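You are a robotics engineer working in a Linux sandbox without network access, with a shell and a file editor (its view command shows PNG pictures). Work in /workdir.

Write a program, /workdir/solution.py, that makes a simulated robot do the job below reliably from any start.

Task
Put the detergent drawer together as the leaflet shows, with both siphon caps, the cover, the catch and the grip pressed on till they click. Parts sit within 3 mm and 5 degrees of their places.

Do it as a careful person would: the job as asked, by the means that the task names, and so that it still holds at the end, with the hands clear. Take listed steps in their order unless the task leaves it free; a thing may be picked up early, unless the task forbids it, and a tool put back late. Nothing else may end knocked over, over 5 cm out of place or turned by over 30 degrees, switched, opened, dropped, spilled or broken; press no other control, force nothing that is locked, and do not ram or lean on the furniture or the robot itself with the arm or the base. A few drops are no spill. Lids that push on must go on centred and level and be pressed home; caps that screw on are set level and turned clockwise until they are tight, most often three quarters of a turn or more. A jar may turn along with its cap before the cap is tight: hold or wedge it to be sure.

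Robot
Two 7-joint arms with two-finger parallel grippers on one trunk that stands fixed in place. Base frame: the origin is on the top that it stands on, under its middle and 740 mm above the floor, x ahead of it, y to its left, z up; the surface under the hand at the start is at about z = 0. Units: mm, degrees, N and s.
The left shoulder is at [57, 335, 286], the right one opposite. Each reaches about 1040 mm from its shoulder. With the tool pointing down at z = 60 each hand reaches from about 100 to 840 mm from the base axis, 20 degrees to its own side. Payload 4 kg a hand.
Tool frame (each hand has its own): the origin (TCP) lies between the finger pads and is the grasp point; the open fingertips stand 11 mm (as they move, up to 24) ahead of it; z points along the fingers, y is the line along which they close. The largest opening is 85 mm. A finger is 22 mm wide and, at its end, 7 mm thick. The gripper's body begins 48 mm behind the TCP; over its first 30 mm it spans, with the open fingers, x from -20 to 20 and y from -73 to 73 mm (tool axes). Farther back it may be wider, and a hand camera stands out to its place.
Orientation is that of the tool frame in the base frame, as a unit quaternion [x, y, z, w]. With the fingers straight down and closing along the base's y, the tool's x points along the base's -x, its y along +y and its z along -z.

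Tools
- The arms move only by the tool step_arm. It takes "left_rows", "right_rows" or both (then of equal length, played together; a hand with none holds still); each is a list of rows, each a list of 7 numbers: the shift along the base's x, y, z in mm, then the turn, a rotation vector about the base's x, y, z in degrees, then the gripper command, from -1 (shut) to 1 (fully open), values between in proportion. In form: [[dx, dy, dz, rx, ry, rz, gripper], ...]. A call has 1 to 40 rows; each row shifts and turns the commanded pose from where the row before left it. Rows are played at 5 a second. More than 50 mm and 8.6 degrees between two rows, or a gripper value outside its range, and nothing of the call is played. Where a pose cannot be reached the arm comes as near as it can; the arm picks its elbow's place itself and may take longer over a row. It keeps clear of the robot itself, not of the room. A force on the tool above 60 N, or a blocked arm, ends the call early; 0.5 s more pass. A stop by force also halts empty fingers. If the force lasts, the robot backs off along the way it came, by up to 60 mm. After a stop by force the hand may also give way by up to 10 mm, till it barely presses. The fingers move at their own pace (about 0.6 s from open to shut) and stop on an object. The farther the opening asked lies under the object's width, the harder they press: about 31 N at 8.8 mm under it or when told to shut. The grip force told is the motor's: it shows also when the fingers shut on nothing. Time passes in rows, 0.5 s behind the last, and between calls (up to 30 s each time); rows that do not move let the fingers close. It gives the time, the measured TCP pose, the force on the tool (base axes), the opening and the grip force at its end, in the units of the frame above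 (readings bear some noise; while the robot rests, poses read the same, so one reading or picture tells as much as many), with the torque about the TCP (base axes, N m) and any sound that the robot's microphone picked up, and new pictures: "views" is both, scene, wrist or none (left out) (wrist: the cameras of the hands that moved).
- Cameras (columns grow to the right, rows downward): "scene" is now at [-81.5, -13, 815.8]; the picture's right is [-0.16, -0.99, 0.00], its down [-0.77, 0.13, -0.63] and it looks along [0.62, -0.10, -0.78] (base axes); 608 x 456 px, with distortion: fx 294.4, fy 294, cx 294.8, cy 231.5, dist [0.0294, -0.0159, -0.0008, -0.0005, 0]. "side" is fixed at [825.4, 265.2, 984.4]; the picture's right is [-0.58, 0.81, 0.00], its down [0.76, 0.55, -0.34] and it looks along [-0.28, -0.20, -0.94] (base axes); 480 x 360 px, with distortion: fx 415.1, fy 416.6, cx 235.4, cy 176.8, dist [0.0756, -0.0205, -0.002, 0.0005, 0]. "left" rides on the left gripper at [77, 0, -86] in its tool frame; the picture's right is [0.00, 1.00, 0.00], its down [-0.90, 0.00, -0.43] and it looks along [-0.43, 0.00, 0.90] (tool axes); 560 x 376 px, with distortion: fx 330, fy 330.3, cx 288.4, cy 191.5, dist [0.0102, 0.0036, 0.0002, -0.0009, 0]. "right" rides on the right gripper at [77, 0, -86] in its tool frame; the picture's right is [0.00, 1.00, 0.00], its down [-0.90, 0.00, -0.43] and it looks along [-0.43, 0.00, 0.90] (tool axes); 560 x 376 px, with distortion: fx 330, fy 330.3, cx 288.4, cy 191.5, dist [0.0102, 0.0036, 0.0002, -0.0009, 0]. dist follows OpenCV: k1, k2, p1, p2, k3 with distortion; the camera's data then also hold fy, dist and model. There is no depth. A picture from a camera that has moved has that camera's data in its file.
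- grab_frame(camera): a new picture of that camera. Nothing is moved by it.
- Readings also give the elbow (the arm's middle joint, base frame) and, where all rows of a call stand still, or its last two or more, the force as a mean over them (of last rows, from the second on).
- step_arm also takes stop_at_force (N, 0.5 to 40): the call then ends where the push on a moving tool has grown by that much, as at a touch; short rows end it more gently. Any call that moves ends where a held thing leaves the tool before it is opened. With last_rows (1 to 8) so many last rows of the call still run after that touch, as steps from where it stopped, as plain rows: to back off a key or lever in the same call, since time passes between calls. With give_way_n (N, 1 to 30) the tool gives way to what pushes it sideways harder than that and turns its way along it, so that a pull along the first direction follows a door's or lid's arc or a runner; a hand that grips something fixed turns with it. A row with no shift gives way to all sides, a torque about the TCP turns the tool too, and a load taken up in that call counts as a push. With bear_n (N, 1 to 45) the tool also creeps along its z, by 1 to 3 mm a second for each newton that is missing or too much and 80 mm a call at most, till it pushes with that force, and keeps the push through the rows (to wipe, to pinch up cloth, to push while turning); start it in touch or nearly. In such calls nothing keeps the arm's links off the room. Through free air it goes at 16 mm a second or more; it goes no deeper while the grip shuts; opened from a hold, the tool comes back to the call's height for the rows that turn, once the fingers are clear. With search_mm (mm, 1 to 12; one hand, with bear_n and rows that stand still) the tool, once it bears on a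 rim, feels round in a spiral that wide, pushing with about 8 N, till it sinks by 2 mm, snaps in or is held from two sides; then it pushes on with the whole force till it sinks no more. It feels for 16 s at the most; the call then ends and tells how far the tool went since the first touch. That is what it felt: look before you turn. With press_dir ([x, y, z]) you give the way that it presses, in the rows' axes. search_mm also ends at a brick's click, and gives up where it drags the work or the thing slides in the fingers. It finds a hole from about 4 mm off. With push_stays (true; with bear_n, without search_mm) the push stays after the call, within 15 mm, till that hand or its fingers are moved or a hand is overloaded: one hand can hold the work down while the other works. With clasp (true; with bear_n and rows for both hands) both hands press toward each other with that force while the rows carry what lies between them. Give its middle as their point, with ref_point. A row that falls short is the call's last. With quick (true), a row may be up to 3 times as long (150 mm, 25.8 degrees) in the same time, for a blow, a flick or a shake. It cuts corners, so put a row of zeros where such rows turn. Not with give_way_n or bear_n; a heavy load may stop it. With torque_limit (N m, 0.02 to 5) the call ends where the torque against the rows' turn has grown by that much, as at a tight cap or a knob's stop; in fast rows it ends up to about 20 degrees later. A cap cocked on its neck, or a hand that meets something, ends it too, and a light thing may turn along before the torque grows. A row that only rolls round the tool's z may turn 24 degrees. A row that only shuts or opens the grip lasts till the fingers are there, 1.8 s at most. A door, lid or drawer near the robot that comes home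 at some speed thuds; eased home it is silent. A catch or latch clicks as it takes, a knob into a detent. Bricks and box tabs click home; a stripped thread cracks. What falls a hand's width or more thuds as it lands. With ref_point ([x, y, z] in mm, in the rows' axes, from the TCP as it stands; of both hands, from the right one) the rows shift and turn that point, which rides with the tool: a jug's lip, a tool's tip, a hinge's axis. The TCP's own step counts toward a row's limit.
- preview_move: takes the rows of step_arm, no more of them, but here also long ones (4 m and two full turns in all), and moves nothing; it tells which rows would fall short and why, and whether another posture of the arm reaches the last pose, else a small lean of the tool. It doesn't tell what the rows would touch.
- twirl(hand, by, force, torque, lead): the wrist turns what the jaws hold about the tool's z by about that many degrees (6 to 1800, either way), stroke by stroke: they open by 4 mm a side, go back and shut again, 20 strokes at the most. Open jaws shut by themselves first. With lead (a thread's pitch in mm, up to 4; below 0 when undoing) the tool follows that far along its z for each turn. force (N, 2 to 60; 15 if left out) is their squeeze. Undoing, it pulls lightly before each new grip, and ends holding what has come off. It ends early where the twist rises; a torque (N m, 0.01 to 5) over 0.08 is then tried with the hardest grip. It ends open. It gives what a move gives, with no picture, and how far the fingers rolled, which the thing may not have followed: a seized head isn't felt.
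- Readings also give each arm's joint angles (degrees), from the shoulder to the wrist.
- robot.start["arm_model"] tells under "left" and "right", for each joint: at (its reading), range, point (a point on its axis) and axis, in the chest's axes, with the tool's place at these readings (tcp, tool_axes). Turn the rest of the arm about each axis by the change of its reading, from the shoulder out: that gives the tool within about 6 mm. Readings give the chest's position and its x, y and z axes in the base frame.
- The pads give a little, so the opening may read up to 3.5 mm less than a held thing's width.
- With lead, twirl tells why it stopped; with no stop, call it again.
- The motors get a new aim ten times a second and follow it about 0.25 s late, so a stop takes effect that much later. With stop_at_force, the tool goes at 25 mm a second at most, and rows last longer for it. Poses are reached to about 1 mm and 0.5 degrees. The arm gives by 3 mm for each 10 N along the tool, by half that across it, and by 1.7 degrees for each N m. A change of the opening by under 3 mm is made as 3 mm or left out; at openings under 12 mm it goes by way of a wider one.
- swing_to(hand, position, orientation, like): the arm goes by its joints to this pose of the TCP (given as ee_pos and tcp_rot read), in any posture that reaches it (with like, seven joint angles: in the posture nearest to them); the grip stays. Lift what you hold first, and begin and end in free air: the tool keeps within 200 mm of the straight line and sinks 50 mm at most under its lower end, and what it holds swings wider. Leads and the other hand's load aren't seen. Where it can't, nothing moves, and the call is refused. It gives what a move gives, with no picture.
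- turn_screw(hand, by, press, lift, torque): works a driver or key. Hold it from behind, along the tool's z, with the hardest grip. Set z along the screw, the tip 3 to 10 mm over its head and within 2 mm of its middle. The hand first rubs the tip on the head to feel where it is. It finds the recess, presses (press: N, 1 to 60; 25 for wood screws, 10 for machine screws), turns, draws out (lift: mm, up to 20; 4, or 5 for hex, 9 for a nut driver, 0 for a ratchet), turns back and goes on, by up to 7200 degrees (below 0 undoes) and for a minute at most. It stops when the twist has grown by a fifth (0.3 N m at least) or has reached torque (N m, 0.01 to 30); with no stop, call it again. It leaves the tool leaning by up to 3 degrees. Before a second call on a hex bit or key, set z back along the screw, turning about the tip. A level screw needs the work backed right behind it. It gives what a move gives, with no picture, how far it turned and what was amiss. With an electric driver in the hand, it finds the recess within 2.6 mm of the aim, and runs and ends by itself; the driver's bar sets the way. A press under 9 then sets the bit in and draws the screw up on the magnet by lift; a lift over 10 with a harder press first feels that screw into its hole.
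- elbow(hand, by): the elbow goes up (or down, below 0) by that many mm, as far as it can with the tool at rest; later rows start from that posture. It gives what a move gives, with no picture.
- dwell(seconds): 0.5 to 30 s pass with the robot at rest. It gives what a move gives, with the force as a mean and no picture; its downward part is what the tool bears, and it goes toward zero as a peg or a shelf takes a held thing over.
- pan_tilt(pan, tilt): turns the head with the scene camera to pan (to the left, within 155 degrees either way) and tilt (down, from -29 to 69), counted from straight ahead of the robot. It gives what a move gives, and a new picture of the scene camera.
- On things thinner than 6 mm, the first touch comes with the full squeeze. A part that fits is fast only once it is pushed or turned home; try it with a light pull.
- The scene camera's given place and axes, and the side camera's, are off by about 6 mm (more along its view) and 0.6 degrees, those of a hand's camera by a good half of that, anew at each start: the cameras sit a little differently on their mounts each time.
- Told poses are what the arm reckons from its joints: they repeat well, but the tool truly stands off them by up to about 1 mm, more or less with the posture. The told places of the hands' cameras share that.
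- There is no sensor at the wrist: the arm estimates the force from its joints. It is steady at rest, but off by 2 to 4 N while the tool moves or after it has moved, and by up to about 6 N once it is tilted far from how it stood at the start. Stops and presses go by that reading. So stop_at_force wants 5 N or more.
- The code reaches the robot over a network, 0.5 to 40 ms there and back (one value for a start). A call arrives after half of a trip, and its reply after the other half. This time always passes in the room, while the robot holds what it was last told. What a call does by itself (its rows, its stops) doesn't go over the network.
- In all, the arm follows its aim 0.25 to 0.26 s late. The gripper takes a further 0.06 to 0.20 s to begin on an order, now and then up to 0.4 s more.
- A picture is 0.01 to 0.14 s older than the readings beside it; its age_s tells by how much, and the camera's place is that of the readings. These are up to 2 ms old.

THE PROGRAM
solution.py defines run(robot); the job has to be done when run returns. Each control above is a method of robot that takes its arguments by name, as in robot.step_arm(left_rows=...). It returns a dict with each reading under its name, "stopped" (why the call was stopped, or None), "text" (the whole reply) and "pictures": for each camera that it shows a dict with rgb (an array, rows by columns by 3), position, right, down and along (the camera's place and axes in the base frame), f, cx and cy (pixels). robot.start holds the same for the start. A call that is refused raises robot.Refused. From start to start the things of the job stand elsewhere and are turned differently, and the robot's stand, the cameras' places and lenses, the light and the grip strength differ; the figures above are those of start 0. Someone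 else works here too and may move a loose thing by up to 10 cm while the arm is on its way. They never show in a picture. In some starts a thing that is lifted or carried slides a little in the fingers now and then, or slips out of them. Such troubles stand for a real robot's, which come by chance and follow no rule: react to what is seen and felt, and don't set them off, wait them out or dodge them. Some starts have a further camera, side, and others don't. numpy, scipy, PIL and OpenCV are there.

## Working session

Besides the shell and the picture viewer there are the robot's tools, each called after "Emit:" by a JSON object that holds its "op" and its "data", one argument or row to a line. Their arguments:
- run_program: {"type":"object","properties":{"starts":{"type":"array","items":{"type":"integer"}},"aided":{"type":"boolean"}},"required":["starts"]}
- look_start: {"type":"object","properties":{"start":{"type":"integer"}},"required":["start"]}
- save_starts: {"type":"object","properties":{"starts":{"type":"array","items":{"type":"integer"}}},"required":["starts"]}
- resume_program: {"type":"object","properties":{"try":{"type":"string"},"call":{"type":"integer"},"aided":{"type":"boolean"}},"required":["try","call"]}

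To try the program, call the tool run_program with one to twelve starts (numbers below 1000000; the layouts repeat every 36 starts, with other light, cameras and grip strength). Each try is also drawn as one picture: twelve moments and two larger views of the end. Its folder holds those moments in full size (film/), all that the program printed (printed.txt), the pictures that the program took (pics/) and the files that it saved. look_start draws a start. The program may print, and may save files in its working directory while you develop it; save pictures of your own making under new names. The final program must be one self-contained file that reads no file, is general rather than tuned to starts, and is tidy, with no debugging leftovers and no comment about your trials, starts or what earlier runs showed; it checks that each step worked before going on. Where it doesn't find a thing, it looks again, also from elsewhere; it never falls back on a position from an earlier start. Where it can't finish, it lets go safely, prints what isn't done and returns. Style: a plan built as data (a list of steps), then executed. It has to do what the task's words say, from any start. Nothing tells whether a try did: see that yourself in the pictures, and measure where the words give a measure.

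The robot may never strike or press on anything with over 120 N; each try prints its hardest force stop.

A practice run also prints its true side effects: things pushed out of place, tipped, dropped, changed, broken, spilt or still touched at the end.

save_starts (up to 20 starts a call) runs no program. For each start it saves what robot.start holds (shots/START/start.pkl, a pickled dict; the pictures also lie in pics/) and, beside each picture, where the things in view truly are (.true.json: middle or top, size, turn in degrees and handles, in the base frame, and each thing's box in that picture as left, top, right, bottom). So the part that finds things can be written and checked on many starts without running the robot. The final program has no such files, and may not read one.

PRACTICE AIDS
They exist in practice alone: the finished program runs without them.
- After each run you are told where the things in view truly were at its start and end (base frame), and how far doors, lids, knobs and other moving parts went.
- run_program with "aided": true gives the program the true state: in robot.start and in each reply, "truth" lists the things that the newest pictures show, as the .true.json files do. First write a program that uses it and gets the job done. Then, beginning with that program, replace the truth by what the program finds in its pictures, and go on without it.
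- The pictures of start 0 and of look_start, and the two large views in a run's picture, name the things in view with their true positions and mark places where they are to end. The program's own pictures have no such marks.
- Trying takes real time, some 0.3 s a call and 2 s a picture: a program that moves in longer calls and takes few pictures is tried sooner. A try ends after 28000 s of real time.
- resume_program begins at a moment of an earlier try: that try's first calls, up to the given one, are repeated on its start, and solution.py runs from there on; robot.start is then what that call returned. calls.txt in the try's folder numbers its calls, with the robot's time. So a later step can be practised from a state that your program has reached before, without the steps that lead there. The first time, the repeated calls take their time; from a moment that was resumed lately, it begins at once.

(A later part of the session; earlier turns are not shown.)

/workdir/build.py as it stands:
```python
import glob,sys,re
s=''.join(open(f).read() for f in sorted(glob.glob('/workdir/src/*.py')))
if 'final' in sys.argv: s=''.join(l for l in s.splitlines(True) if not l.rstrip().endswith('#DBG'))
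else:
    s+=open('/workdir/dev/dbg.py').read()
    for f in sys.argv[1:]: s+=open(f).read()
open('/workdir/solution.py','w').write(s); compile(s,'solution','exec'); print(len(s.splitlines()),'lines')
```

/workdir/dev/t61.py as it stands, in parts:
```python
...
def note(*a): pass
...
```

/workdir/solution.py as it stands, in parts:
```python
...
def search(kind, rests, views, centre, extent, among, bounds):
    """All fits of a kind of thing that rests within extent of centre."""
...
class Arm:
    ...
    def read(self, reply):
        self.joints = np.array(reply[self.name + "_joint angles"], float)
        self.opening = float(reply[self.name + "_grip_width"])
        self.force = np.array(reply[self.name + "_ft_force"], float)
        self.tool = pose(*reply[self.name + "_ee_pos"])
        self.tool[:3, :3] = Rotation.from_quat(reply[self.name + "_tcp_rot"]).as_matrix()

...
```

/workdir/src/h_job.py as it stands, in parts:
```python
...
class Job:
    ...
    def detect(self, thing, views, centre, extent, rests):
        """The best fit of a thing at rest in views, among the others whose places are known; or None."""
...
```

```bash
cd /workdir && sed -n 1440,1800p solution.py
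```

```text
        return best

    def put_away(self, onward=None):
        """A move that takes the part, from the hand or from where it lies, to a free spot; or None.

        It prefers a spot from which the planner onward finds a way to the seat.  If nothing else serves, the part is
        left as it lies, though it may topple.
        """
        kind, source, found = self.thing.kind, None if self.arm.hold else self.thing.pose, None
        rolled = [rest @ pose(rz=roll) for rest in kind.rests[1:] for roll in np.arange(0, 360, max(360 / kind.turns, 30))[1:]]
        for rests in (self.rests, rolled, [kind.rests[0], kind.grounded(self.thing.pose)]):
            for move in itertools.islice(self.stops(source, rests, self.arm), 6):
                if not onward or onward.best(move.target, move.arm, 1)[0]:
                    return move
                found = found or move
        return found

    def next_move(self):
        """The move to make now, or None."""
        if self.arm.hold:
            return (None if self.arm.hold.poor else self.best(None, self.arm, 0)[0]) or self.put_away()
        if self.thing.pose[2, 2] < -0.7:
            return self.put_away(self)
        return self.best(self.thing.pose, self.arm, 1)[0] or self.best(self.thing.pose, self.arm, 2)[0]


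# ---------------------------------------------------------------- skills

GOOD = 0.6         # the share of a thing's edges that has to show
FAIR = 0.5         # the same for a part in the hand or in the body
ATTEMPTS = 9       # how often a step is taken up again
PRESS_FORCES = 18, 27, 36, 45


def direction(azimuth, tilt):
    """Downward, tilted toward an azimuth."""
    return about_z(azimuth) @ about_y(-tilt) @ (0, 0, -1)


def levelled(kind, T):
    """T turned about the thing's middle into the rest that it is nearest to, if it is near one."""
    for rest in kind.rests:
        for up in (rest[2, :3], -rest[2, :3]):
            if angle(T[2, :3], up) < 3:
                middle = pose(*apply(T, kind.shape.middle))
                return middle @ pose(0, 0, 0, *np.degrees(np.cross(T[:3, :3] @ up, (0, 0, 1)))) @ inverse(middle) @ T
    return T


def apart(A, B, point):
    """How far a point of a thing, and by what angle the thing, is moved from pose A to pose B."""
    return norm(apply(A, point) - apply(B, point)), norm(turn_between(A, B))


class Job:
    """The things that the robot can do; each raises Failed if it did not work.

    It keeps the seats of the parts that are in the body; those that are home are fitted, and belong to the assembly.
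    """

    def __init__(self, robot):
        self.rig, scene = Rig(robot), robot.start["pictures"]["scene"]
        self.room = Room(self.rig.arms, View(scene, camera_pose(scene)))
        self.arm = self.rig.arms[0]
        self.things, self.seats, self.fitted, self.avoid = {}, {}, [], []
        self.body, self.assembly = None, BODY
        for arm in self.rig.arms:
            self.view(arm, robot.start["pictures"][arm.name])

    # ------------------------------------------------------------ getting about

    def hand(self, arm):
        """Balls that fill the hand and what it holds, in the tool's frame."""
        if arm.hold:
            return np.vstack([gripper_balls(arm.opening, arm.opening), placed(load_balls(arm.hold.thing.kind), arm.hold.seen)])
        return gripper_balls(max(arm.opening, arm.asked), min(arm.opening, arm.asked))

    def way(self, arm, joints):
        """The postures of a clear way to joints, if need be by way of higher ones or back along the arm's trail; or None."""
        hand, load = self.hand(arm), [arm.hold and arm.hold.thing]
        route = functools.partial(self.room.route, arm, hand=hand, but=load, loaded=bool(arm.hold))
        high, higher = ([arm.chain.lifted(q, height) for q in (arm.joints, joints)] for height in (150, 300))
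        parked = self.room.parked(arm)
        retraced = [[*arm.trail[:count], parked] for count in (3, 6, 12) if count < 2 * len(arm.trail)]
        for stops in ([], high, higher, [parked], [high[0], parked, high[1]], [higher[0], parked, higher[1]], *retraced):
            if all(arm.chain.slack(q) > 0 and self.room.arm_gap(arm, q, hand, load) > 0 for q in stops):
                legs = list(itertools.takewhile(bool, itertools.starmap(route, itertools.pairwise([arm.joints, *stops, joints]))))
                if len(legs) > len(stops):
                    return sum(legs, [])
        return None

    def travel(self, arm, joints):
        postures = self.way(arm, joints)
        if postures is None:
            raise Failed(f"the {arm.name} arm finds no clear way")
        arm.trail = [*postures[::-1], arm.joints, *arm.trail][:12]
        for posture in postures:
            self.rig.swing(arm, posture)

    def park(self, arm):
        if abs(arm.joints - self.room.parked(arm)).max() > 10:
            self.travel(arm, self.room.parked(arm))

    def go(self, arm, joints, opening=None):
        """Parks the other arm and takes this one to a posture, where it opens to opening."""
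        if arm is not self.arm:
            self.park(self.arm)
            self.arm = arm
        if opening is not None and opening < arm.asked:
            self.rig.set_fingers(arm, opening)
        hold = arm.hold
        try:
            self.travel(arm, joints)
        except Failed:
            if arm.hold is hold:
                self.avoid.append((arm, arm.chain.forward(joints)[0]))
            raise
        if opening is not None:
            self.rig.set_fingers(arm, opening)

    def back_off(self):
        """Raises the working hand out of whatever it is close to."""
        arm = self.arm
        balls = placed(self.hand(arm), arm.tool)
        if min(self.room.gap(balls, [arm.hold and arm.hold.thing]), (balls @ (0, 0, 1, -1)).min()) < 20:
            self.rig.step(arm, raised(arm.tool, 45), 5, 25)

    # ------------------------------------------------------------ looking

    def view(self, arm, picture=None):
        picture = picture or self.rig.picture(arm)
        load = [(arm.hold.thing.kind.shape, arm.tool @ arm.hold.seen)] if arm.hold else []
        view = View(picture, arm.tool @ arm.camera, [(finger_shape(arm.opening), arm.tool), *load])
        if arm.table is None:
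            arm.table = commonest_tint(view, self.room.top[::3], self.room.tint)
        view.table = arm.table
        return view

    def look_at(self, target, distances, directions, opening=60):
        """A view of target along the first of directions that a hand can take; a hand with a part looks past it."""
        hold, options = self.arm.hold, []
        camera = NOMINAL_CAMERA @ pose(ry=22 * bool(hold))
        for (k, along), distance, arm in itertools.product(enumerate(directions), distances, [self.arm] if hold else self.rig.arms):
            aim = Rotation.align_vectors([along], [(0, 0, 1)])[0].as_rotvec(degrees=True)
            for roll in range(0, 360, 30):
                tool = pose(*(target - distance * along), *aim) @ pose(rz=roll) @ inverse(camera)
                joints = arm.chain.posture(tool, 0)
                if joints is not None and tilt(tool) < 65:
                    effort = abs(joints - arm.joints).max() / 40 + 2 * SWITCH_COST * (arm is not self.arm) + tilt(tool) / 15
                    effort += max(abs(joints - self.room.parked(arm))[0] - 70, 0) / 8
                    options.append((4 * k + 4 * distances.index(distance) + effort, arm, tool))
        hand = (self.hand(self.arm) if hold else gripper_balls(opening, opening)) + (0, 0, 0, 10)
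        for _, arm, tool in sorted(options, key=lambda option: option[0]):
            postures = not shunned(self.avoid, arm, tool) and self.room.posture(arm, tool, hand, but=[hold and hold.thing])
            if postures and self.way(arm, postures[0]):
                self.go(arm, postures[0], None if hold else opening)
                return self.view(arm)
        raise Failed("no hand can take the view that is needed")

    def look_down(self, target, distance):
        outward = heading(target)
        return self.look_at(target, [distance, 1.25 * distance], [direction(outward + a, t) for a, t in
                                                                  ((0, 0), (0, 15), (180, 15), (0, 30), (180, 30), (0, 45))], 85)

    def scan(self, offset=0):
        """Views of the whole table within reach."""
        views = []
        for u, w in ((190, 150), (190, -130), (470, -130), (750, -130), (750, 150), (470, 150)):
            with contextlib.suppress(Failed):
                views.append(self.look_down((u + offset) * self.room.along + (w + offset / 2) * self.room.across, 480 - abs(offset)))
        if not views:
            raise Failed("no hand can look at the table")
        return views

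    def with_riders(self, thing):
        """A thing, and all that moves with it."""
        if thing.kind is STAND:
            return [thing] + [part for part in self.things.values() if part.kind in (COMB, FLAP) and part not in self.seats]
        return [thing, *self.seats] if thing is self.body else [thing]

    def detect(self, thing, views, centre, extent, rests):
        """The best fit of a thing at rest in views, among the others whose places are known; or None."""
        left_out = self.with_riders(thing) + [t for t in self.room.things if t.astray]
        others = [t for t in self.room.things if t not in left_out and t.pose is not None]
        among, fits = self.room.shapes(left_out), []
        if thing.kind in (COMB, FLAP):
            fits += [settle(thing.kind, self.things["stand"].pose @ pose(x, 0, 5), views, among) for x in (-25, 25)]
            rests = [rest for rest in rests if rest[2, 2] < 0.9]
        fits += search(self.assembly if thing is self.body else thing.kind, rests, views, centre, extent, among, self.room.edges)
        fits = [f for f in fits if f.support > GOOD and not any(
            t.kind.shape.distance(apply(inverse(t.pose) @ f.pose, thing.kind.shape.middle[None]))[0] < 2 for t in others)]
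        return max(fits, key=lambda f: f.score, default=None)

    def survey(self, wanted):
        """Parks the arms, then finds each of the wanted things (name, kind, how it lies) and what else is in the way."""
        for arm in self.rig.arms:
            self.rig.swing(arm, self.room.parked(arm))
        for name, kind, _ in wanted:
            self.things[name] = Thing(name, kind)
        self.room.things += self.things.values()
        self.body, views = self.things["body"], []
        for offset in (0, 90, -90):
            views += self.scan(offset)
            for name, kind, rest in wanted:
                thing = self.things[name]
                if thing.pose is None and (kind not in (COMB, FLAP) or self.things["stand"].pose is not None):
                    found = self.detect(thing, views, 480 * self.room.along, 560, kind.rests if offset else [kind.rests[rest]])
                    thing.pose = found and levelled(kind, found.pose)
            missing = [name for name, thing in self.things.items() if thing.pose is None]
            if not missing:
                break
        else:
            raise Failed("not found: " + ", ".join(missing))
        self.room.walls = [max(self.room.walls, key=lambda wall: wall[0] @ self.things["leaflet"].middle)]
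        self.room.map_clutter(views)
        self.sight(self.body, self.look_down(self.body.middle, 300))

    def find_resting(self, thing, views, extent):
        """The fit of a thing that rests on the table or in the stand, or None."""
        if thing.kind in (COMB, FLAP):
            stand = self.things["stand"]
            found = self.detect(stand, views, stand.middle * (1, 1, 0), 130, STAND.rests)
            stand.pose = found.pose if found and found.support > 0.8 else stand.pose
        found = self.detect(thing, views, thing.middle * (1, 1, 0), extent, thing.kind.rests)
        return found

    def find_tumbled(self, thing, centre):
        """The fit of a part that lies anyhow near centre, from views on all sides; or None."""
        views, shown, target = [], set(), np.r_[centre[:2], 30]
        for azimuth, lean in ((0, 0), (0, 22), (120, 22), (240, 22)):
            with contextlib.suppress(Failed):
                views.append(self.look_at(target, [240, 300], [direction(azimuth + aside, lean) for aside in (0, 30, -30)], 85))
                shown.add(self.shows_body(views[-1]))
        if shown - {None} == {False}:
            self.relocate(self.body)
        if len(views) < 2:
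            return None
        resting = self.find_resting(thing, views, 200)
        kind, among = thing.kind, self.room.shapes([thing])
        fits = search_tumbled(kind, views, target, among, [thing.pose])
        found = max(fits, key=lambda f: f.score, default=None)
        if found and (abs(apply(inverse(self.body.pose) @ found.pose, kind.shape.middle)) < (117, 62, 30)).all():
            flat = fit_on_floor(kind, apply(found.pose, kind.shape.middle), self.body.pose[2, 3] + FLOOR, views, among)
            found = flat if flat.support > found.support - 0.05 else found
        thing.tumbled = bool(found) and found.support > FAIR and not (resting and resting.score > 0.75 * found.score)
        return found if thing.tumbled else resting

    def relocate(self, thing):
        """Finds a thing that is no longer where it was: near by, among others, then anywhere."""
        near = [lambda: self.find_resting(thing, [self.view(self.arm)], 130),
                lambda: self.find_resting(thing, [self.look_down(thing.middle * (1, 1, 0), 330)], 220)]
        places = [lambda: thing.middle, lambda: self.body.middle, lambda: self.room.likeliest_place(thing, self.scan(45))]
        among = [lambda place=place: self.find_tumbled(thing, place()) for place in places if thing is not self.body]
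        anywhere = [lambda offset=offset: self.find_resting(thing, self.scan(offset), 700) for offset in (0, 90)]
        thing.misses, thing.tumbled = thing.misses + 1, False
        for look in near * (thing.misses < 2) + among[:1] + anywhere[:1] + among[1:] + anywhere[1:]:
            with contextlib.suppress(Failed):
                if found := look():
                    above = max(found.pose, thing.kind.grounded(found.pose), key=lambda T: T[2, 3])
                    self.put(thing, above if thing.tumbled else levelled(thing.kind, found.pose))
                    thing.astray = thing.socket_seen = False
                    return
        raise Failed(f"the {thing.name} is nowhere to be seen")

    def put(self, thing, T):
        """Notes where a thing is, and with the body all that has been fitted to it."""
        thing.pose = T
        for part, seat in self.seats.items():
            part.pose = self.body.pose @ seat.pose

    def miss(self, thing, why="is not where it was"):
        """Notes that a thing has to be looked for; gives the failure."""
        thing.astray = True
        return Failed(f"the {thing.name} {why}")

    def sight(self, thing, view):
        """Corrects the pose of a thing at rest, and tells its sides or ends apart where the view shows them."""
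        kind, among = thing.kind, self.room.shapes([thing])
        found = (settle if thing.socket_seen else settle_either_way)(kind, thing.pose, [view], among)
        if kind.turns == 1:
            turned = settle(kind, spun(thing.pose, kind.shape, 180), [view], among)
            found = turned if turned.support > found.support + 0.04 else found
        if found.support < GOOD:
            raise self.miss(thing)
        self.put(thing, levelled(kind, found.pose))
        for T in (thing.pose, flipped(kind, thing.pose)) * bool(kind.socket):
            if (socket := has_socket(kind, T, view, among)) is not None:
                thing.pose, thing.socket_seen = T if socket else flipped(kind, T), True

    def find_socket(self, thing):
        """Looks at the ends of a part that lies on its side, to tell which one has the socket; tells if it could."""
        directions, among = [], self.room.shapes([thing])
        for (lean, aside), end in itertools.product(((45, 0), (36, 0), (45, 25), (45, -25)), (thing.pose, flipped(thing.kind, thing.pose))):
            along = direction(heading(end[:3, 2]) + aside, lean)
            directions += [along] * (not hidden(among, thing.middle - 170 * along, end[None, :3, 3], 4)[0])
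        while directions and not thing.socket_seen:
            try:
                view = self.look_at(thing.middle, [150, 190], directions)
            except Failed:
                break
            self.sight(thing, view)
            directions = [along for along in directions if angle(along, view.pose[:3, 2]) > 24]
        return thing.socket_seen

    def measure_hold(self, arm, view):
        """Finds how the part sits in the fingers, by the edges that have come along since the last look; tells if it has."""
        hold, steady = arm.hold, View(view.lens, view.pose, view.own[:1])
        steady.earlier, hold.image = [hold.image], view.image
        pinch, downs = np.array([0, 0, fingertip(arm.opening) - 8]), (hold.down, heading(-arm.tool[2, [2, 0]]))
        aside = round(1 + 12 * np.sin(np.radians(np.ptp(downs) / 2)))
        slides = range(-aside, aside + 1), [0], np.arange(-3, 21.1, 1.5), [0], np.arange(-21, 21.1, 1.5), [0]
        found = fit_widely(hold.thing.kind.shape, arm.tool @ hold.settled, steady, (0.25, 0.1, 0.6, 0.15, 0.3, 0.15),
                           arm.tool @ pose(*pinch, ry=np.mean(downs)), slides)
        if found.support < FAIR:
            return False
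        hold.thing.pose, hold.seen = found.pose, inverse(arm.tool) @ found.pose
        if max(apart(inverse(hold.settled), inverse(hold.seen), pinch)) > 3:
            hold.settled = hold.seen
        hold.poor |= norm(turn_between(hold.taken, hold.seen)) > 12 and hold.thing.kind not in (COMB, FLAP)
        return True

    def shows_body(self, view):
        """Corrects the body's pose, if view shows it near where it was; tells if it does, or None if it looks elsewhere."""
        body, shape = self.body, self.assembly.shape
        found = fit_body(shape, body.pose, view, self.room.shapes([body, *self.fitted]))
        if found.length < 300:
            return None
        if found.support < GOOD or found.weakest < FAIR or abs(found.pose[2, 3]) > 6:
            return False
        self.put(body, found.pose)
        body.misses = 0
        return True

    def measure_body(self, view):
        if not self.shows_body(view):
            raise self.miss(self.body)

    # ------------------------------------------------------------ handling

    def take(self, thing, move):
        """Grips and lifts a part; where it lies crowded, more slowly, and minding that the body stays behind."""
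        arm, grasp, planned, crowded = move.arm, move.grasp, thing.pose, thing.tumbled or move.grasp.makeshift
        self.go(arm, move.take.back, grasp.opening)
        if not crowded:
            self.sight(thing, self.view(arm))
        if max(apart(planned, thing.pose, thing.kind.shape.middle)) > 9:
            raise Failed(f"the {thing.name} lies otherwise than planned")
        goal = thing.pose @ grasp.tool
        stopped = (self.rig.step(arm, goal @ pose(z=-30), *(3, 10) if crowded else ())
                   or self.rig.step(arm, goal @ pose(z=-8), 5, 10) or self.rig.step(arm, goal, 2, 10))
        there = not stopped or norm((arm.tool - goal)[:3, 3]) < 2.5
        if there and thing.middle[2] < 4:    # so flat a part is taken with the fingertips on the table
            self.rig.step(arm, raised(goal, -4), 1, 5)
        if there:
            self.rig.set_fingers(arm, 0)
        least, most = (2, grasp.opening - 2) if grasp.makeshift else (max(grasp.width - 4, 1), grasp.width + 2.5)
        if not (there and least < arm.opening < most):
            self.let_go(arm, grasp.opening - arm.opening)
            raise self.miss(thing, "was not gripped")
        taken = shifted(inverse(grasp.tool), (inverse(arm.tool) @ goal)[:3, 3] * (1, 0, 1) + (0, grasp.aside, 0))
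        arm.hold = Hold(thing, arm.opening, heading(-arm.tool[2, [2, 0]]), taken, taken, taken, poor=grasp.makeshift)
```

```bash
cd /workdir && sed -n 1801,2100p solution.py
```

```text
        self.rig.step(arm, shifted(arm.tool, 20 * unit(move.take.lift)), 5, 20)
        if crowded and self.shows_body(self.view(arm)) is False:
            self.rig.step(arm, goal, 2, 10)
            self.let_go(arm, grasp.opening - arm.opening)
            self.avoid.append((arm, goal))
            thing.astray = True
            raise self.miss(self.body, "has come along")
        self.rig.step(arm, shifted(goal, move.take.lift), *(5, 20) if crowded else ())
        thing.misses, thing.tumbled = 0, False
        arm.hold.image = self.view(arm).image

    def let_go(self, arm, spread):
        arm.hold = None
        self.rig.set_fingers(arm, min(arm.opening + spread, 85))
        self.rig.step(arm, arm.tool @ pose(z=-APPROACH), 10)

    def set_down(self, arm, target):
        thing, poor = arm.hold.thing, arm.hold.poor
        for height in (50, 30):
            seen = self.measure_hold(arm, self.view(arm))
            goal = target @ inverse(arm.hold.seen)
            self.rig.step(arm, raised(goal, height if not seen else 25))
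            if seen:
                break
        stopped = self.rig.step(arm, raised(goal, 7), 3, 8)
        if stopped and seen:
            self.avoid.append((arm, goal))
            raise Failed(f"something is in the way of the {thing.name}")
        if not stopped:
            self.rig.step(arm, raised(goal, -5), 1, 5)
        self.let_go(arm, SPREAD)
        thing.pose, thing.astray = target, poor or not seen

    def line_up(self, arm, place, mouth):
        """Brings the held part just above its guide, looking and correcting; gives the tool's pose for the seat."""
        hold = arm.hold
        for look in range(5):
            view = self.view(arm)
            seen = self.measure_hold(arm, view)
            self.measure_body(view)
            if hold.poor:
                raise Failed(f"the {hold.thing.name} has slid in the fingers")
            target = self.body.pose @ place
            goal, off = target @ inverse(hold.seen), norm((inverse(target) @ hold.thing.pose)[:2, 3])
            self.rig.step(arm, shifted(goal, (mouth + (25 + 15 * (look % 2) if not seen else 5 if look else 12)) * target[:3, 2]), 8)
            if seen and look and off < 1.5:
                return goal
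        hold.poor = True
        raise Failed(f"the {hold.thing.name} could not be lined up")

    def elbow_room(self, thing, place):
        """The least shift of the body that lets a part come down beside it, clear of its neighbours; None if there is no need."""
        def gap(kind, T, shift):
            balls = np.insert(kind.shape.points, 3, 0, 1)
            return self.room.gap(placed(balls, shifted(self.body.pose @ T, shift)), [thing, *self.with_riders(self.body)])

        for shift in sorted(itertools.product(range(-28, 29, 4), range(-28, 29, 4), [0]), key=lambda s: np.hypot(s[0], 1.5 * s[1])):
            shift = self.body.pose[:3, :3] @ shift
            if gap(thing.kind, place, shift) > 6 and gap(BODY, pose(), shift) > min(gap(BODY, pose(), 0) - 1, 4):
                return shift if shift.any() else None
        return None

    def insert(self, arm, seat, target):
        """Lowers the held part into its guide, feeling for it where it stands on the rim, and lets go.

        Where the part would come down on a neighbour, it draws the body aside once it is in its guide.
        """
        thing, place = arm.hold.thing, inverse(self.body.pose) @ target

        def height():
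            return (arm.tool - goal)[2, 3]

        for _ in range(3):
            goal = self.line_up(arm, place, seat.mouth)
            aside = self.elbow_room(thing, place) if seat.overhangs else None
            self.rig.step(arm, shifted(goal, (-20 if aside is None else 25) * self.body.pose[:3, 2]), 1.5, 8)
            if height() > seat.entered:
                self.rig.bear(arm, 12, search_mm=4)
                beside = aside is None and norm((arm.tool - goal)[:2, 3]) > 4
                if beside and (height() > 5 or not seat.click):
                    self.rig.step(arm, raised(arm.tool, seat.mouth + 15 - height()), 5)
                    continue
            if aside is not None and height() < seat.entered:
                self.rig.step(arm, raised(arm.tool, 25 - height()), 3)
                self.rig.step(arm, shifted(arm.tool, aside), 2, 15)
                self.put(self.body, shifted(self.body.pose, aside))
                self.rig.step(arm, raised(arm.tool, -40), 1.5, 8)
            if seat.loose + 3 < height() < seat.entered:
                self.rig.bear(arm, 12)
            left_at = height()
            if left_at < seat.entered:
                arm.hold, self.seats[thing] = None, seat
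                self.put(self.body, self.body.pose)
                self.let_go(arm, 0.6 * SPREAD)
                return left_at
            self.rig.step(arm, raised(arm.tool, 25), 5)
        arm.hold.poor = True
        raise Failed(f"the {thing.name} does not go in")

    def fingertips_over(self, thing, point, most_lean, shift=0):
        """Takes the closed fingertips over a point of a part, free to move on by shift; gives the tool's pose at the touch, or None."""
        options = []
        for arm, yaw, lean in itertools.product(self.rig.arms, range(0, 360, 15), range(-most_lean, most_lean + 1, 10)):
            tool = pose(*point, rz=yaw) @ pose(ry=180 + lean) @ pose(10 * np.sign(lean), 0, -fingertip(0))
            cost = reach_cost(arm, tool[None])[0] + (lean / 5) ** 2 + norm(turn_between(arm.tool, tool)) / 30 + 20 * (arm is not self.arm)
            options += [(cost, arm, tool)] * bool(cost < np.inf)
        hand = gripper_balls(0, 0, snug=np.any(shift))
        for _, arm, tool in sorted(options, key=lambda option: option[0]):
            also = raised(tool, 55), shifted(tool, shift / 2), shifted(tool, shift)
            if not shunned(self.avoid, arm, tool) and self.room.gap(placed(hand, tool), [thing]) > 1.5:
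                if postures := self.room.posture(arm, tool, hand, also, [thing]):
                    self.go(arm, postures[1], 0)
                    return tool
        return None

    def slide(self, thing, planner, choices):
        """Slides a part under the fingertips: a plate to where planner can use it, else to where some of the grasps have room."""
        top, shifts = free_slides(thing, self.room)
        if thing.kind in (COMB, FLAP) and abs(thing.pose[2, 0]) > 0.85 and thing.middle[2] < 20:
            lying = pose(rz=heading(thing.pose[:3, 2])) @ thing.kind.rests[1]
            lying = shifted(lying, (thing.middle - apply(lying, thing.kind.shape.middle)) * (1, 1, 0))
            shifts = (shift for shift in shifts if norm(shift) > 35 and planner.best(shifted(lying, shift), self.arm, 1)[0])
        else:
            lying, shifts = thing.pose, roomiest(shifts, choices, thing, self.room) if thing.tumbled else []
        for shift in shifts:
            stroke = unit(shift) * min(2 * norm(shift) + 2, 26) if rolls(thing) else shift
            if (tool := self.fingertips_over(thing, top, 50, stroke)) is not None:
                break
        else:
            return
        arm = self.arm
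        if not self.rig.step(arm, raised(tool, 15), 5, 8):
            self.rig.step(arm, raised(tool, -6), 1.5, 6)
        if (arm.tool - tool)[2, 3] < 10:
            self.rig.bear(arm, 10, stroke)
            thing.pose = shifted(lying, stroke / (1 + rolls(thing)))
            thing.misses *= thing.tumbled
        self.rig.step(arm, raised(arm.tool, 55), 10)

    def press(self, thing, forces):
        """Presses on the middle of a part's top with the closed fingertips, harder till it clicks; gives its height over the seat."""
        tool = self.fingertips_over(thing, apply(thing.pose, (0, 0, thing.kind.shape.high[2])), 30)
        if tool is None:
            raise Failed(f"no hand can press on the {thing.name}")
        arm, planned, clicks = self.arm, thing.pose, self.rig.clicks
        self.measure_body(self.view(arm))
        tool = thing.pose @ inverse(planned) @ tool
        self.rig.step(arm, raised(tool, 40))
        if self.rig.step(arm, raised(tool, 8), 3, 6) or self.rig.step(arm, raised(tool, -8), 1.5, 6):
            for force in forces:
                if self.rig.clicks == clicks and (force == forces[0] or (arm.tool - tool)[2, 3] < 6):
                    self.rig.bear(arm, force)
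        height = (arm.tool - tool)[2, 3]
        self.rig.step(arm, raised(tool, 55), 10)
        return height

    def in_seat(self, thing):
        """Whether the part shows in its seat, from here or from above."""
        for look in (lambda: self.view(self.arm), lambda: self.look_down(thing.middle, 220)):
            view = look()
            self.measure_body(view)
            found = fit(thing.kind.shape, thing.pose, [view], (1, 1, 0.3, 0.5, 0.5, 1), reaches=(5, 3, 2), among=self.room.shapes([thing]))
            shift, turn = apart(thing.pose, found.pose, thing.kind.shape.middle)
            if found.support > FAIR and shift < 3 and turn < 5:
                return True
        return False

    def height_in_guide(self, thing, seat):
        """How high a loose part stands in its guide; None if it is not in it."""
        for turn in np.arange(0, 360, 360 / thing.kind.turns):
            for T in (thing.pose, flipped(thing.kind, thing.pose)) if thing.kind.socket else (thing.pose,):
                local = inverse(self.body.pose @ seat.pose @ pose(rz=turn)) @ T
                if norm(local[:2, 3]) < 3 and -3 < local[2, 3] < seat.entered and norm(turn_between(pose(), local)) < 10:
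                    return local[2, 3]
        return None

    def next_move(self, thing, seat):
        """The next carry of a part; one that lies badly is first taken anyhow to a free spot, or slid to where it can be."""
        def planner(choices):
            return Planner(self.room, thing, choices, self.body, seat, self.arm, self.avoid)

        known = self.arm.hold or thing.socket_seen or not thing.kind.socket
        known = known or not thing.tumbled and (abs(thing.pose[2, 2]) > 0.7 or self.find_socket(thing))
        regular = planner(grasps(thing.kind))
        move = known and regular.next_move()
        if not move and self.arm.hold:
            raise Failed(f"the {thing.name} can be put nowhere")
        if not move:
            choices = crosswise_grasps(thing, len(self.avoid) + thing.misses, np.clip(0.6 * (thing.misses - 2), 0, 1.8))
            fitting = makeshift_grasps(choices, thing, thing.pose, self.room)
            move = fitting and planner(fitting).put_away(regular)
        if not move:
            self.slide(thing, regular, choices)
            raise self.miss(thing, "cannot be gripped as it lies")
        return move

    def carry(self, thing, seat):
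        """Takes a part one move nearer to its seat; gives the height at which it was let go there."""
        move = self.next_move(thing, seat)
        if move.take:
            self.take(thing, move)
        self.go(move.arm, move.leave.up)
        return self.insert(move.arm, seat, move.target) if move.seated else self.set_down(move.arm, move.target)

    def press_home(self, thing, height, clicks):
        """Presses a part that is in its guide till it has clicked, or stands at its height if it has no catch."""
        if not self.seats[thing].click:
            if height > 2.5:
                height = self.press(thing, PRESS_FORCES[:1])
            return abs(height) < 5 and self.in_seat(thing)
        for _ in range(3):
            if self.rig.clicks == clicks:
                height = self.press(thing, PRESS_FORCES)
            if self.rig.clicks > clicks:
                return True
            self.avoid.append((self.arm, self.arm.tool))
            if not self.in_seat(thing):
                return False
        print(f"The {thing.name} is in its seat and was pressed with {PRESS_FORCES[-1]} N, but no click was heard.")
        return True

    def mount(self, name, seat):
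        """Brings a part to its seat and presses it home."""
        thing, clicks, height, refusals = self.things[name], self.rig.clicks, 0, 0
        self.avoid = []
        for attempt in range(ATTEMPTS):
            try:
                if attempt:
                    self.back_off()
                for _ in range(5):
                    for other in self.things.values():
                        if other.astray:
                            self.relocate(other)
                    if thing in self.seats:
                        break
                    if not self.arm.hold and refusals < 2 and (height := self.height_in_guide(thing, seat)) is not None:
                        thing.tumbled, self.seats[thing] = False, seat
                        self.put(self.body, self.body.pose)
                        break
                    height = self.carry(thing, seat)
                else:
                    raise Failed(f"the {name} has not got to its seat")
                if self.press_home(thing, height, clicks):
                    self.fitted, self.assembly = [*self.fitted, thing], joined(self.assembly, thing.kind, seat.pose)
                    return
                del self.seats[thing]
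                thing.misses, refusals = thing.misses + 1, refusals + 1
                raise self.miss(thing, "is not home")
            except Failed as failure:
                if attempt == ATTEMPTS - 1:
                    raise

    def clear_hands(self):
        """Puts down what is still held, and parks the arms."""
        self.avoid = []
        for _ in range(ATTEMPTS):
            with contextlib.suppress(Failed):
                self.back_off()
                if self.arm.hold:
                    self.arm.hold.poor = True
                    self.carry(self.arm.hold.thing, Seat(pose(), 0, 0))
                for arm in self.rig.arms:
                    self.park(arm)
                return


# ---------------------------------------------------------------- the plan

# What stands on the table, and in which of its rests; each is looked for among the ones before it.
THINGS = [("leaflet", LEAFLET, 0), ("body", BODY, 0), ("stand", STAND, 0), ("liquid flap", FLAP, 0), ("powder comb", COMB, 0),
          ("softener cover", COVER, 0), ("front panel", PANEL, 0), ("release catch", CATCH, 0), ("first siphon cap", CAP, 1),
          ("second siphon cap", CAP, 1), ("grip", GRIP, 0)]

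# The leaflet's steps, in its order.
PLAN = [
    (Job.survey, THINGS),
    (Job.mount, "powder comb", Seat(pose(-70, -31.5, 4), mouth=46, loose=6)),
    (Job.mount, "liquid flap", Seat(pose(45, -31.5, 4), mouth=46, loose=6)),
    (Job.mount, "first siphon cap", Seat(pose(-88, 31.5, 4), mouth=32, loose=16, click=True)),
    (Job.mount, "second siphon cap", Seat(pose(-32, 31.5, 4), mouth=32, loose=16, click=True)),
    (Job.mount, "softener cover", Seat(pose(-60, 31.5, 45.5), mouth=4.5, loose=1, click=True)),
    (Job.mount, "release catch", Seat(pose(60, 31.5, 40), mouth=12, loose=3, click=True)),
    (Job.mount, "front panel", Seat(pose(135.5, 0, 1), mouth=49, loose=1, overhangs=True)),
    (Job.mount, "grip", Seat(pose(135.5, 0, 71), mouth=10, loose=3, click=True)),
    (Job.clear_hands,),
]


def run(robot):
    job = Job(robot)
    for number, (skill, *arguments) in enumerate(PLAN):
        try:
            skill(job, *arguments)
        except Failed as failure:
            left = [step[1] for step in PLAN[number:] if step[0] is Job.mount]
            print(f"Stopped, as {failure}.  Not fitted: {', '.join(left) or 'nothing'}.")
            job.clear_hands()
            return
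```

```bash
cd /workdir && grep -n -B2 -A3 "found = self.detect(thing, views, thing.middle" src/h_job.py; grep -n -A3 "except Failed as failure" src/h_job.py; python - <<'E'
import re
p='/workdir/src/h_job.py'
s=open(p).read()
a=s.index("        found = self.detect(thing, views, thing.middle * (1, 1, 0), extent, thing.kind.rests)")
b=s.index("        return found\n",a)+len("        return found\n")
s=s[:a]+"        return self.detect(thing, views, thing.middle * (1, 1, 0), extent, thing.kind.rests)\n"+s[b:]
open(p,'w').write(s)
E
python -m pyflakes solution.py 2>&1 | head
```

```text
202-            found = self.detect(stand, views, stand.middle * (1, 1, 0), 130, STAND.rests)
203-            stand.pose = found.pose if found and found.support > 0.8 else stand.pose
204:        found = self.detect(thing, views, thing.middle * (1, 1, 0), extent, thing.kind.rests)
205-        overlay(views, [(thing.kind.shape, found.pose)] if found else [])  #DBG
206-        return found
207-
616:            except Failed as failure:
617-                note("TROUBLE", failure)  #DBG
618-                if attempt == ATTEMPTS - 1:
619-                    raise
python3.13: No module named pyflakes
```

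```bash
cd /workdir && python - <<'E'
p='/workdir/src/h_job.py'
s=open(p).read()
s=s.replace('''            except Failed as failure:
                note("TROUBLE", failure)  #DBG
''','''            except Failed:
                note("TROUBLE", __import__("sys").exception())  #DBG
''')
open(p,'w').write(s)
E
python build.py final && python - <<'E'
import ast,builtins,re
s=open('/workdir/solution.py').read()
t=ast.parse(s)
defs=[n.name for n in ast.walk(t) if isinstance(n,(ast.FunctionDef,ast.ClassDef))]
defs+=[x.id for n in t.body if isinstance(n,ast.Assign) for g in n.targets for x in ast.walk(g) if isinstance(x,ast.Name)]
print('defined but used nowhere:',[d for d in defs if len(re.findall(r'\b'+d+r'\b',s))<2])
print([l for l in s.splitlines() if re.search(r'open\(|pickle|truth|DBG|note\(|overlay|imwrite|sleep',l)])
print(max(map(len,s.splitlines())))
E
cp solution.py bak/solution_042.py; rm -rf bak/src_15; cp -r src bak/src_15; md5sum solution.py
```

```text
2097 lines
defined but used nowhere: ['__post_init__']
[]
148
d41ec2832d417ad781509ab22ffd16cf  solution.py
```

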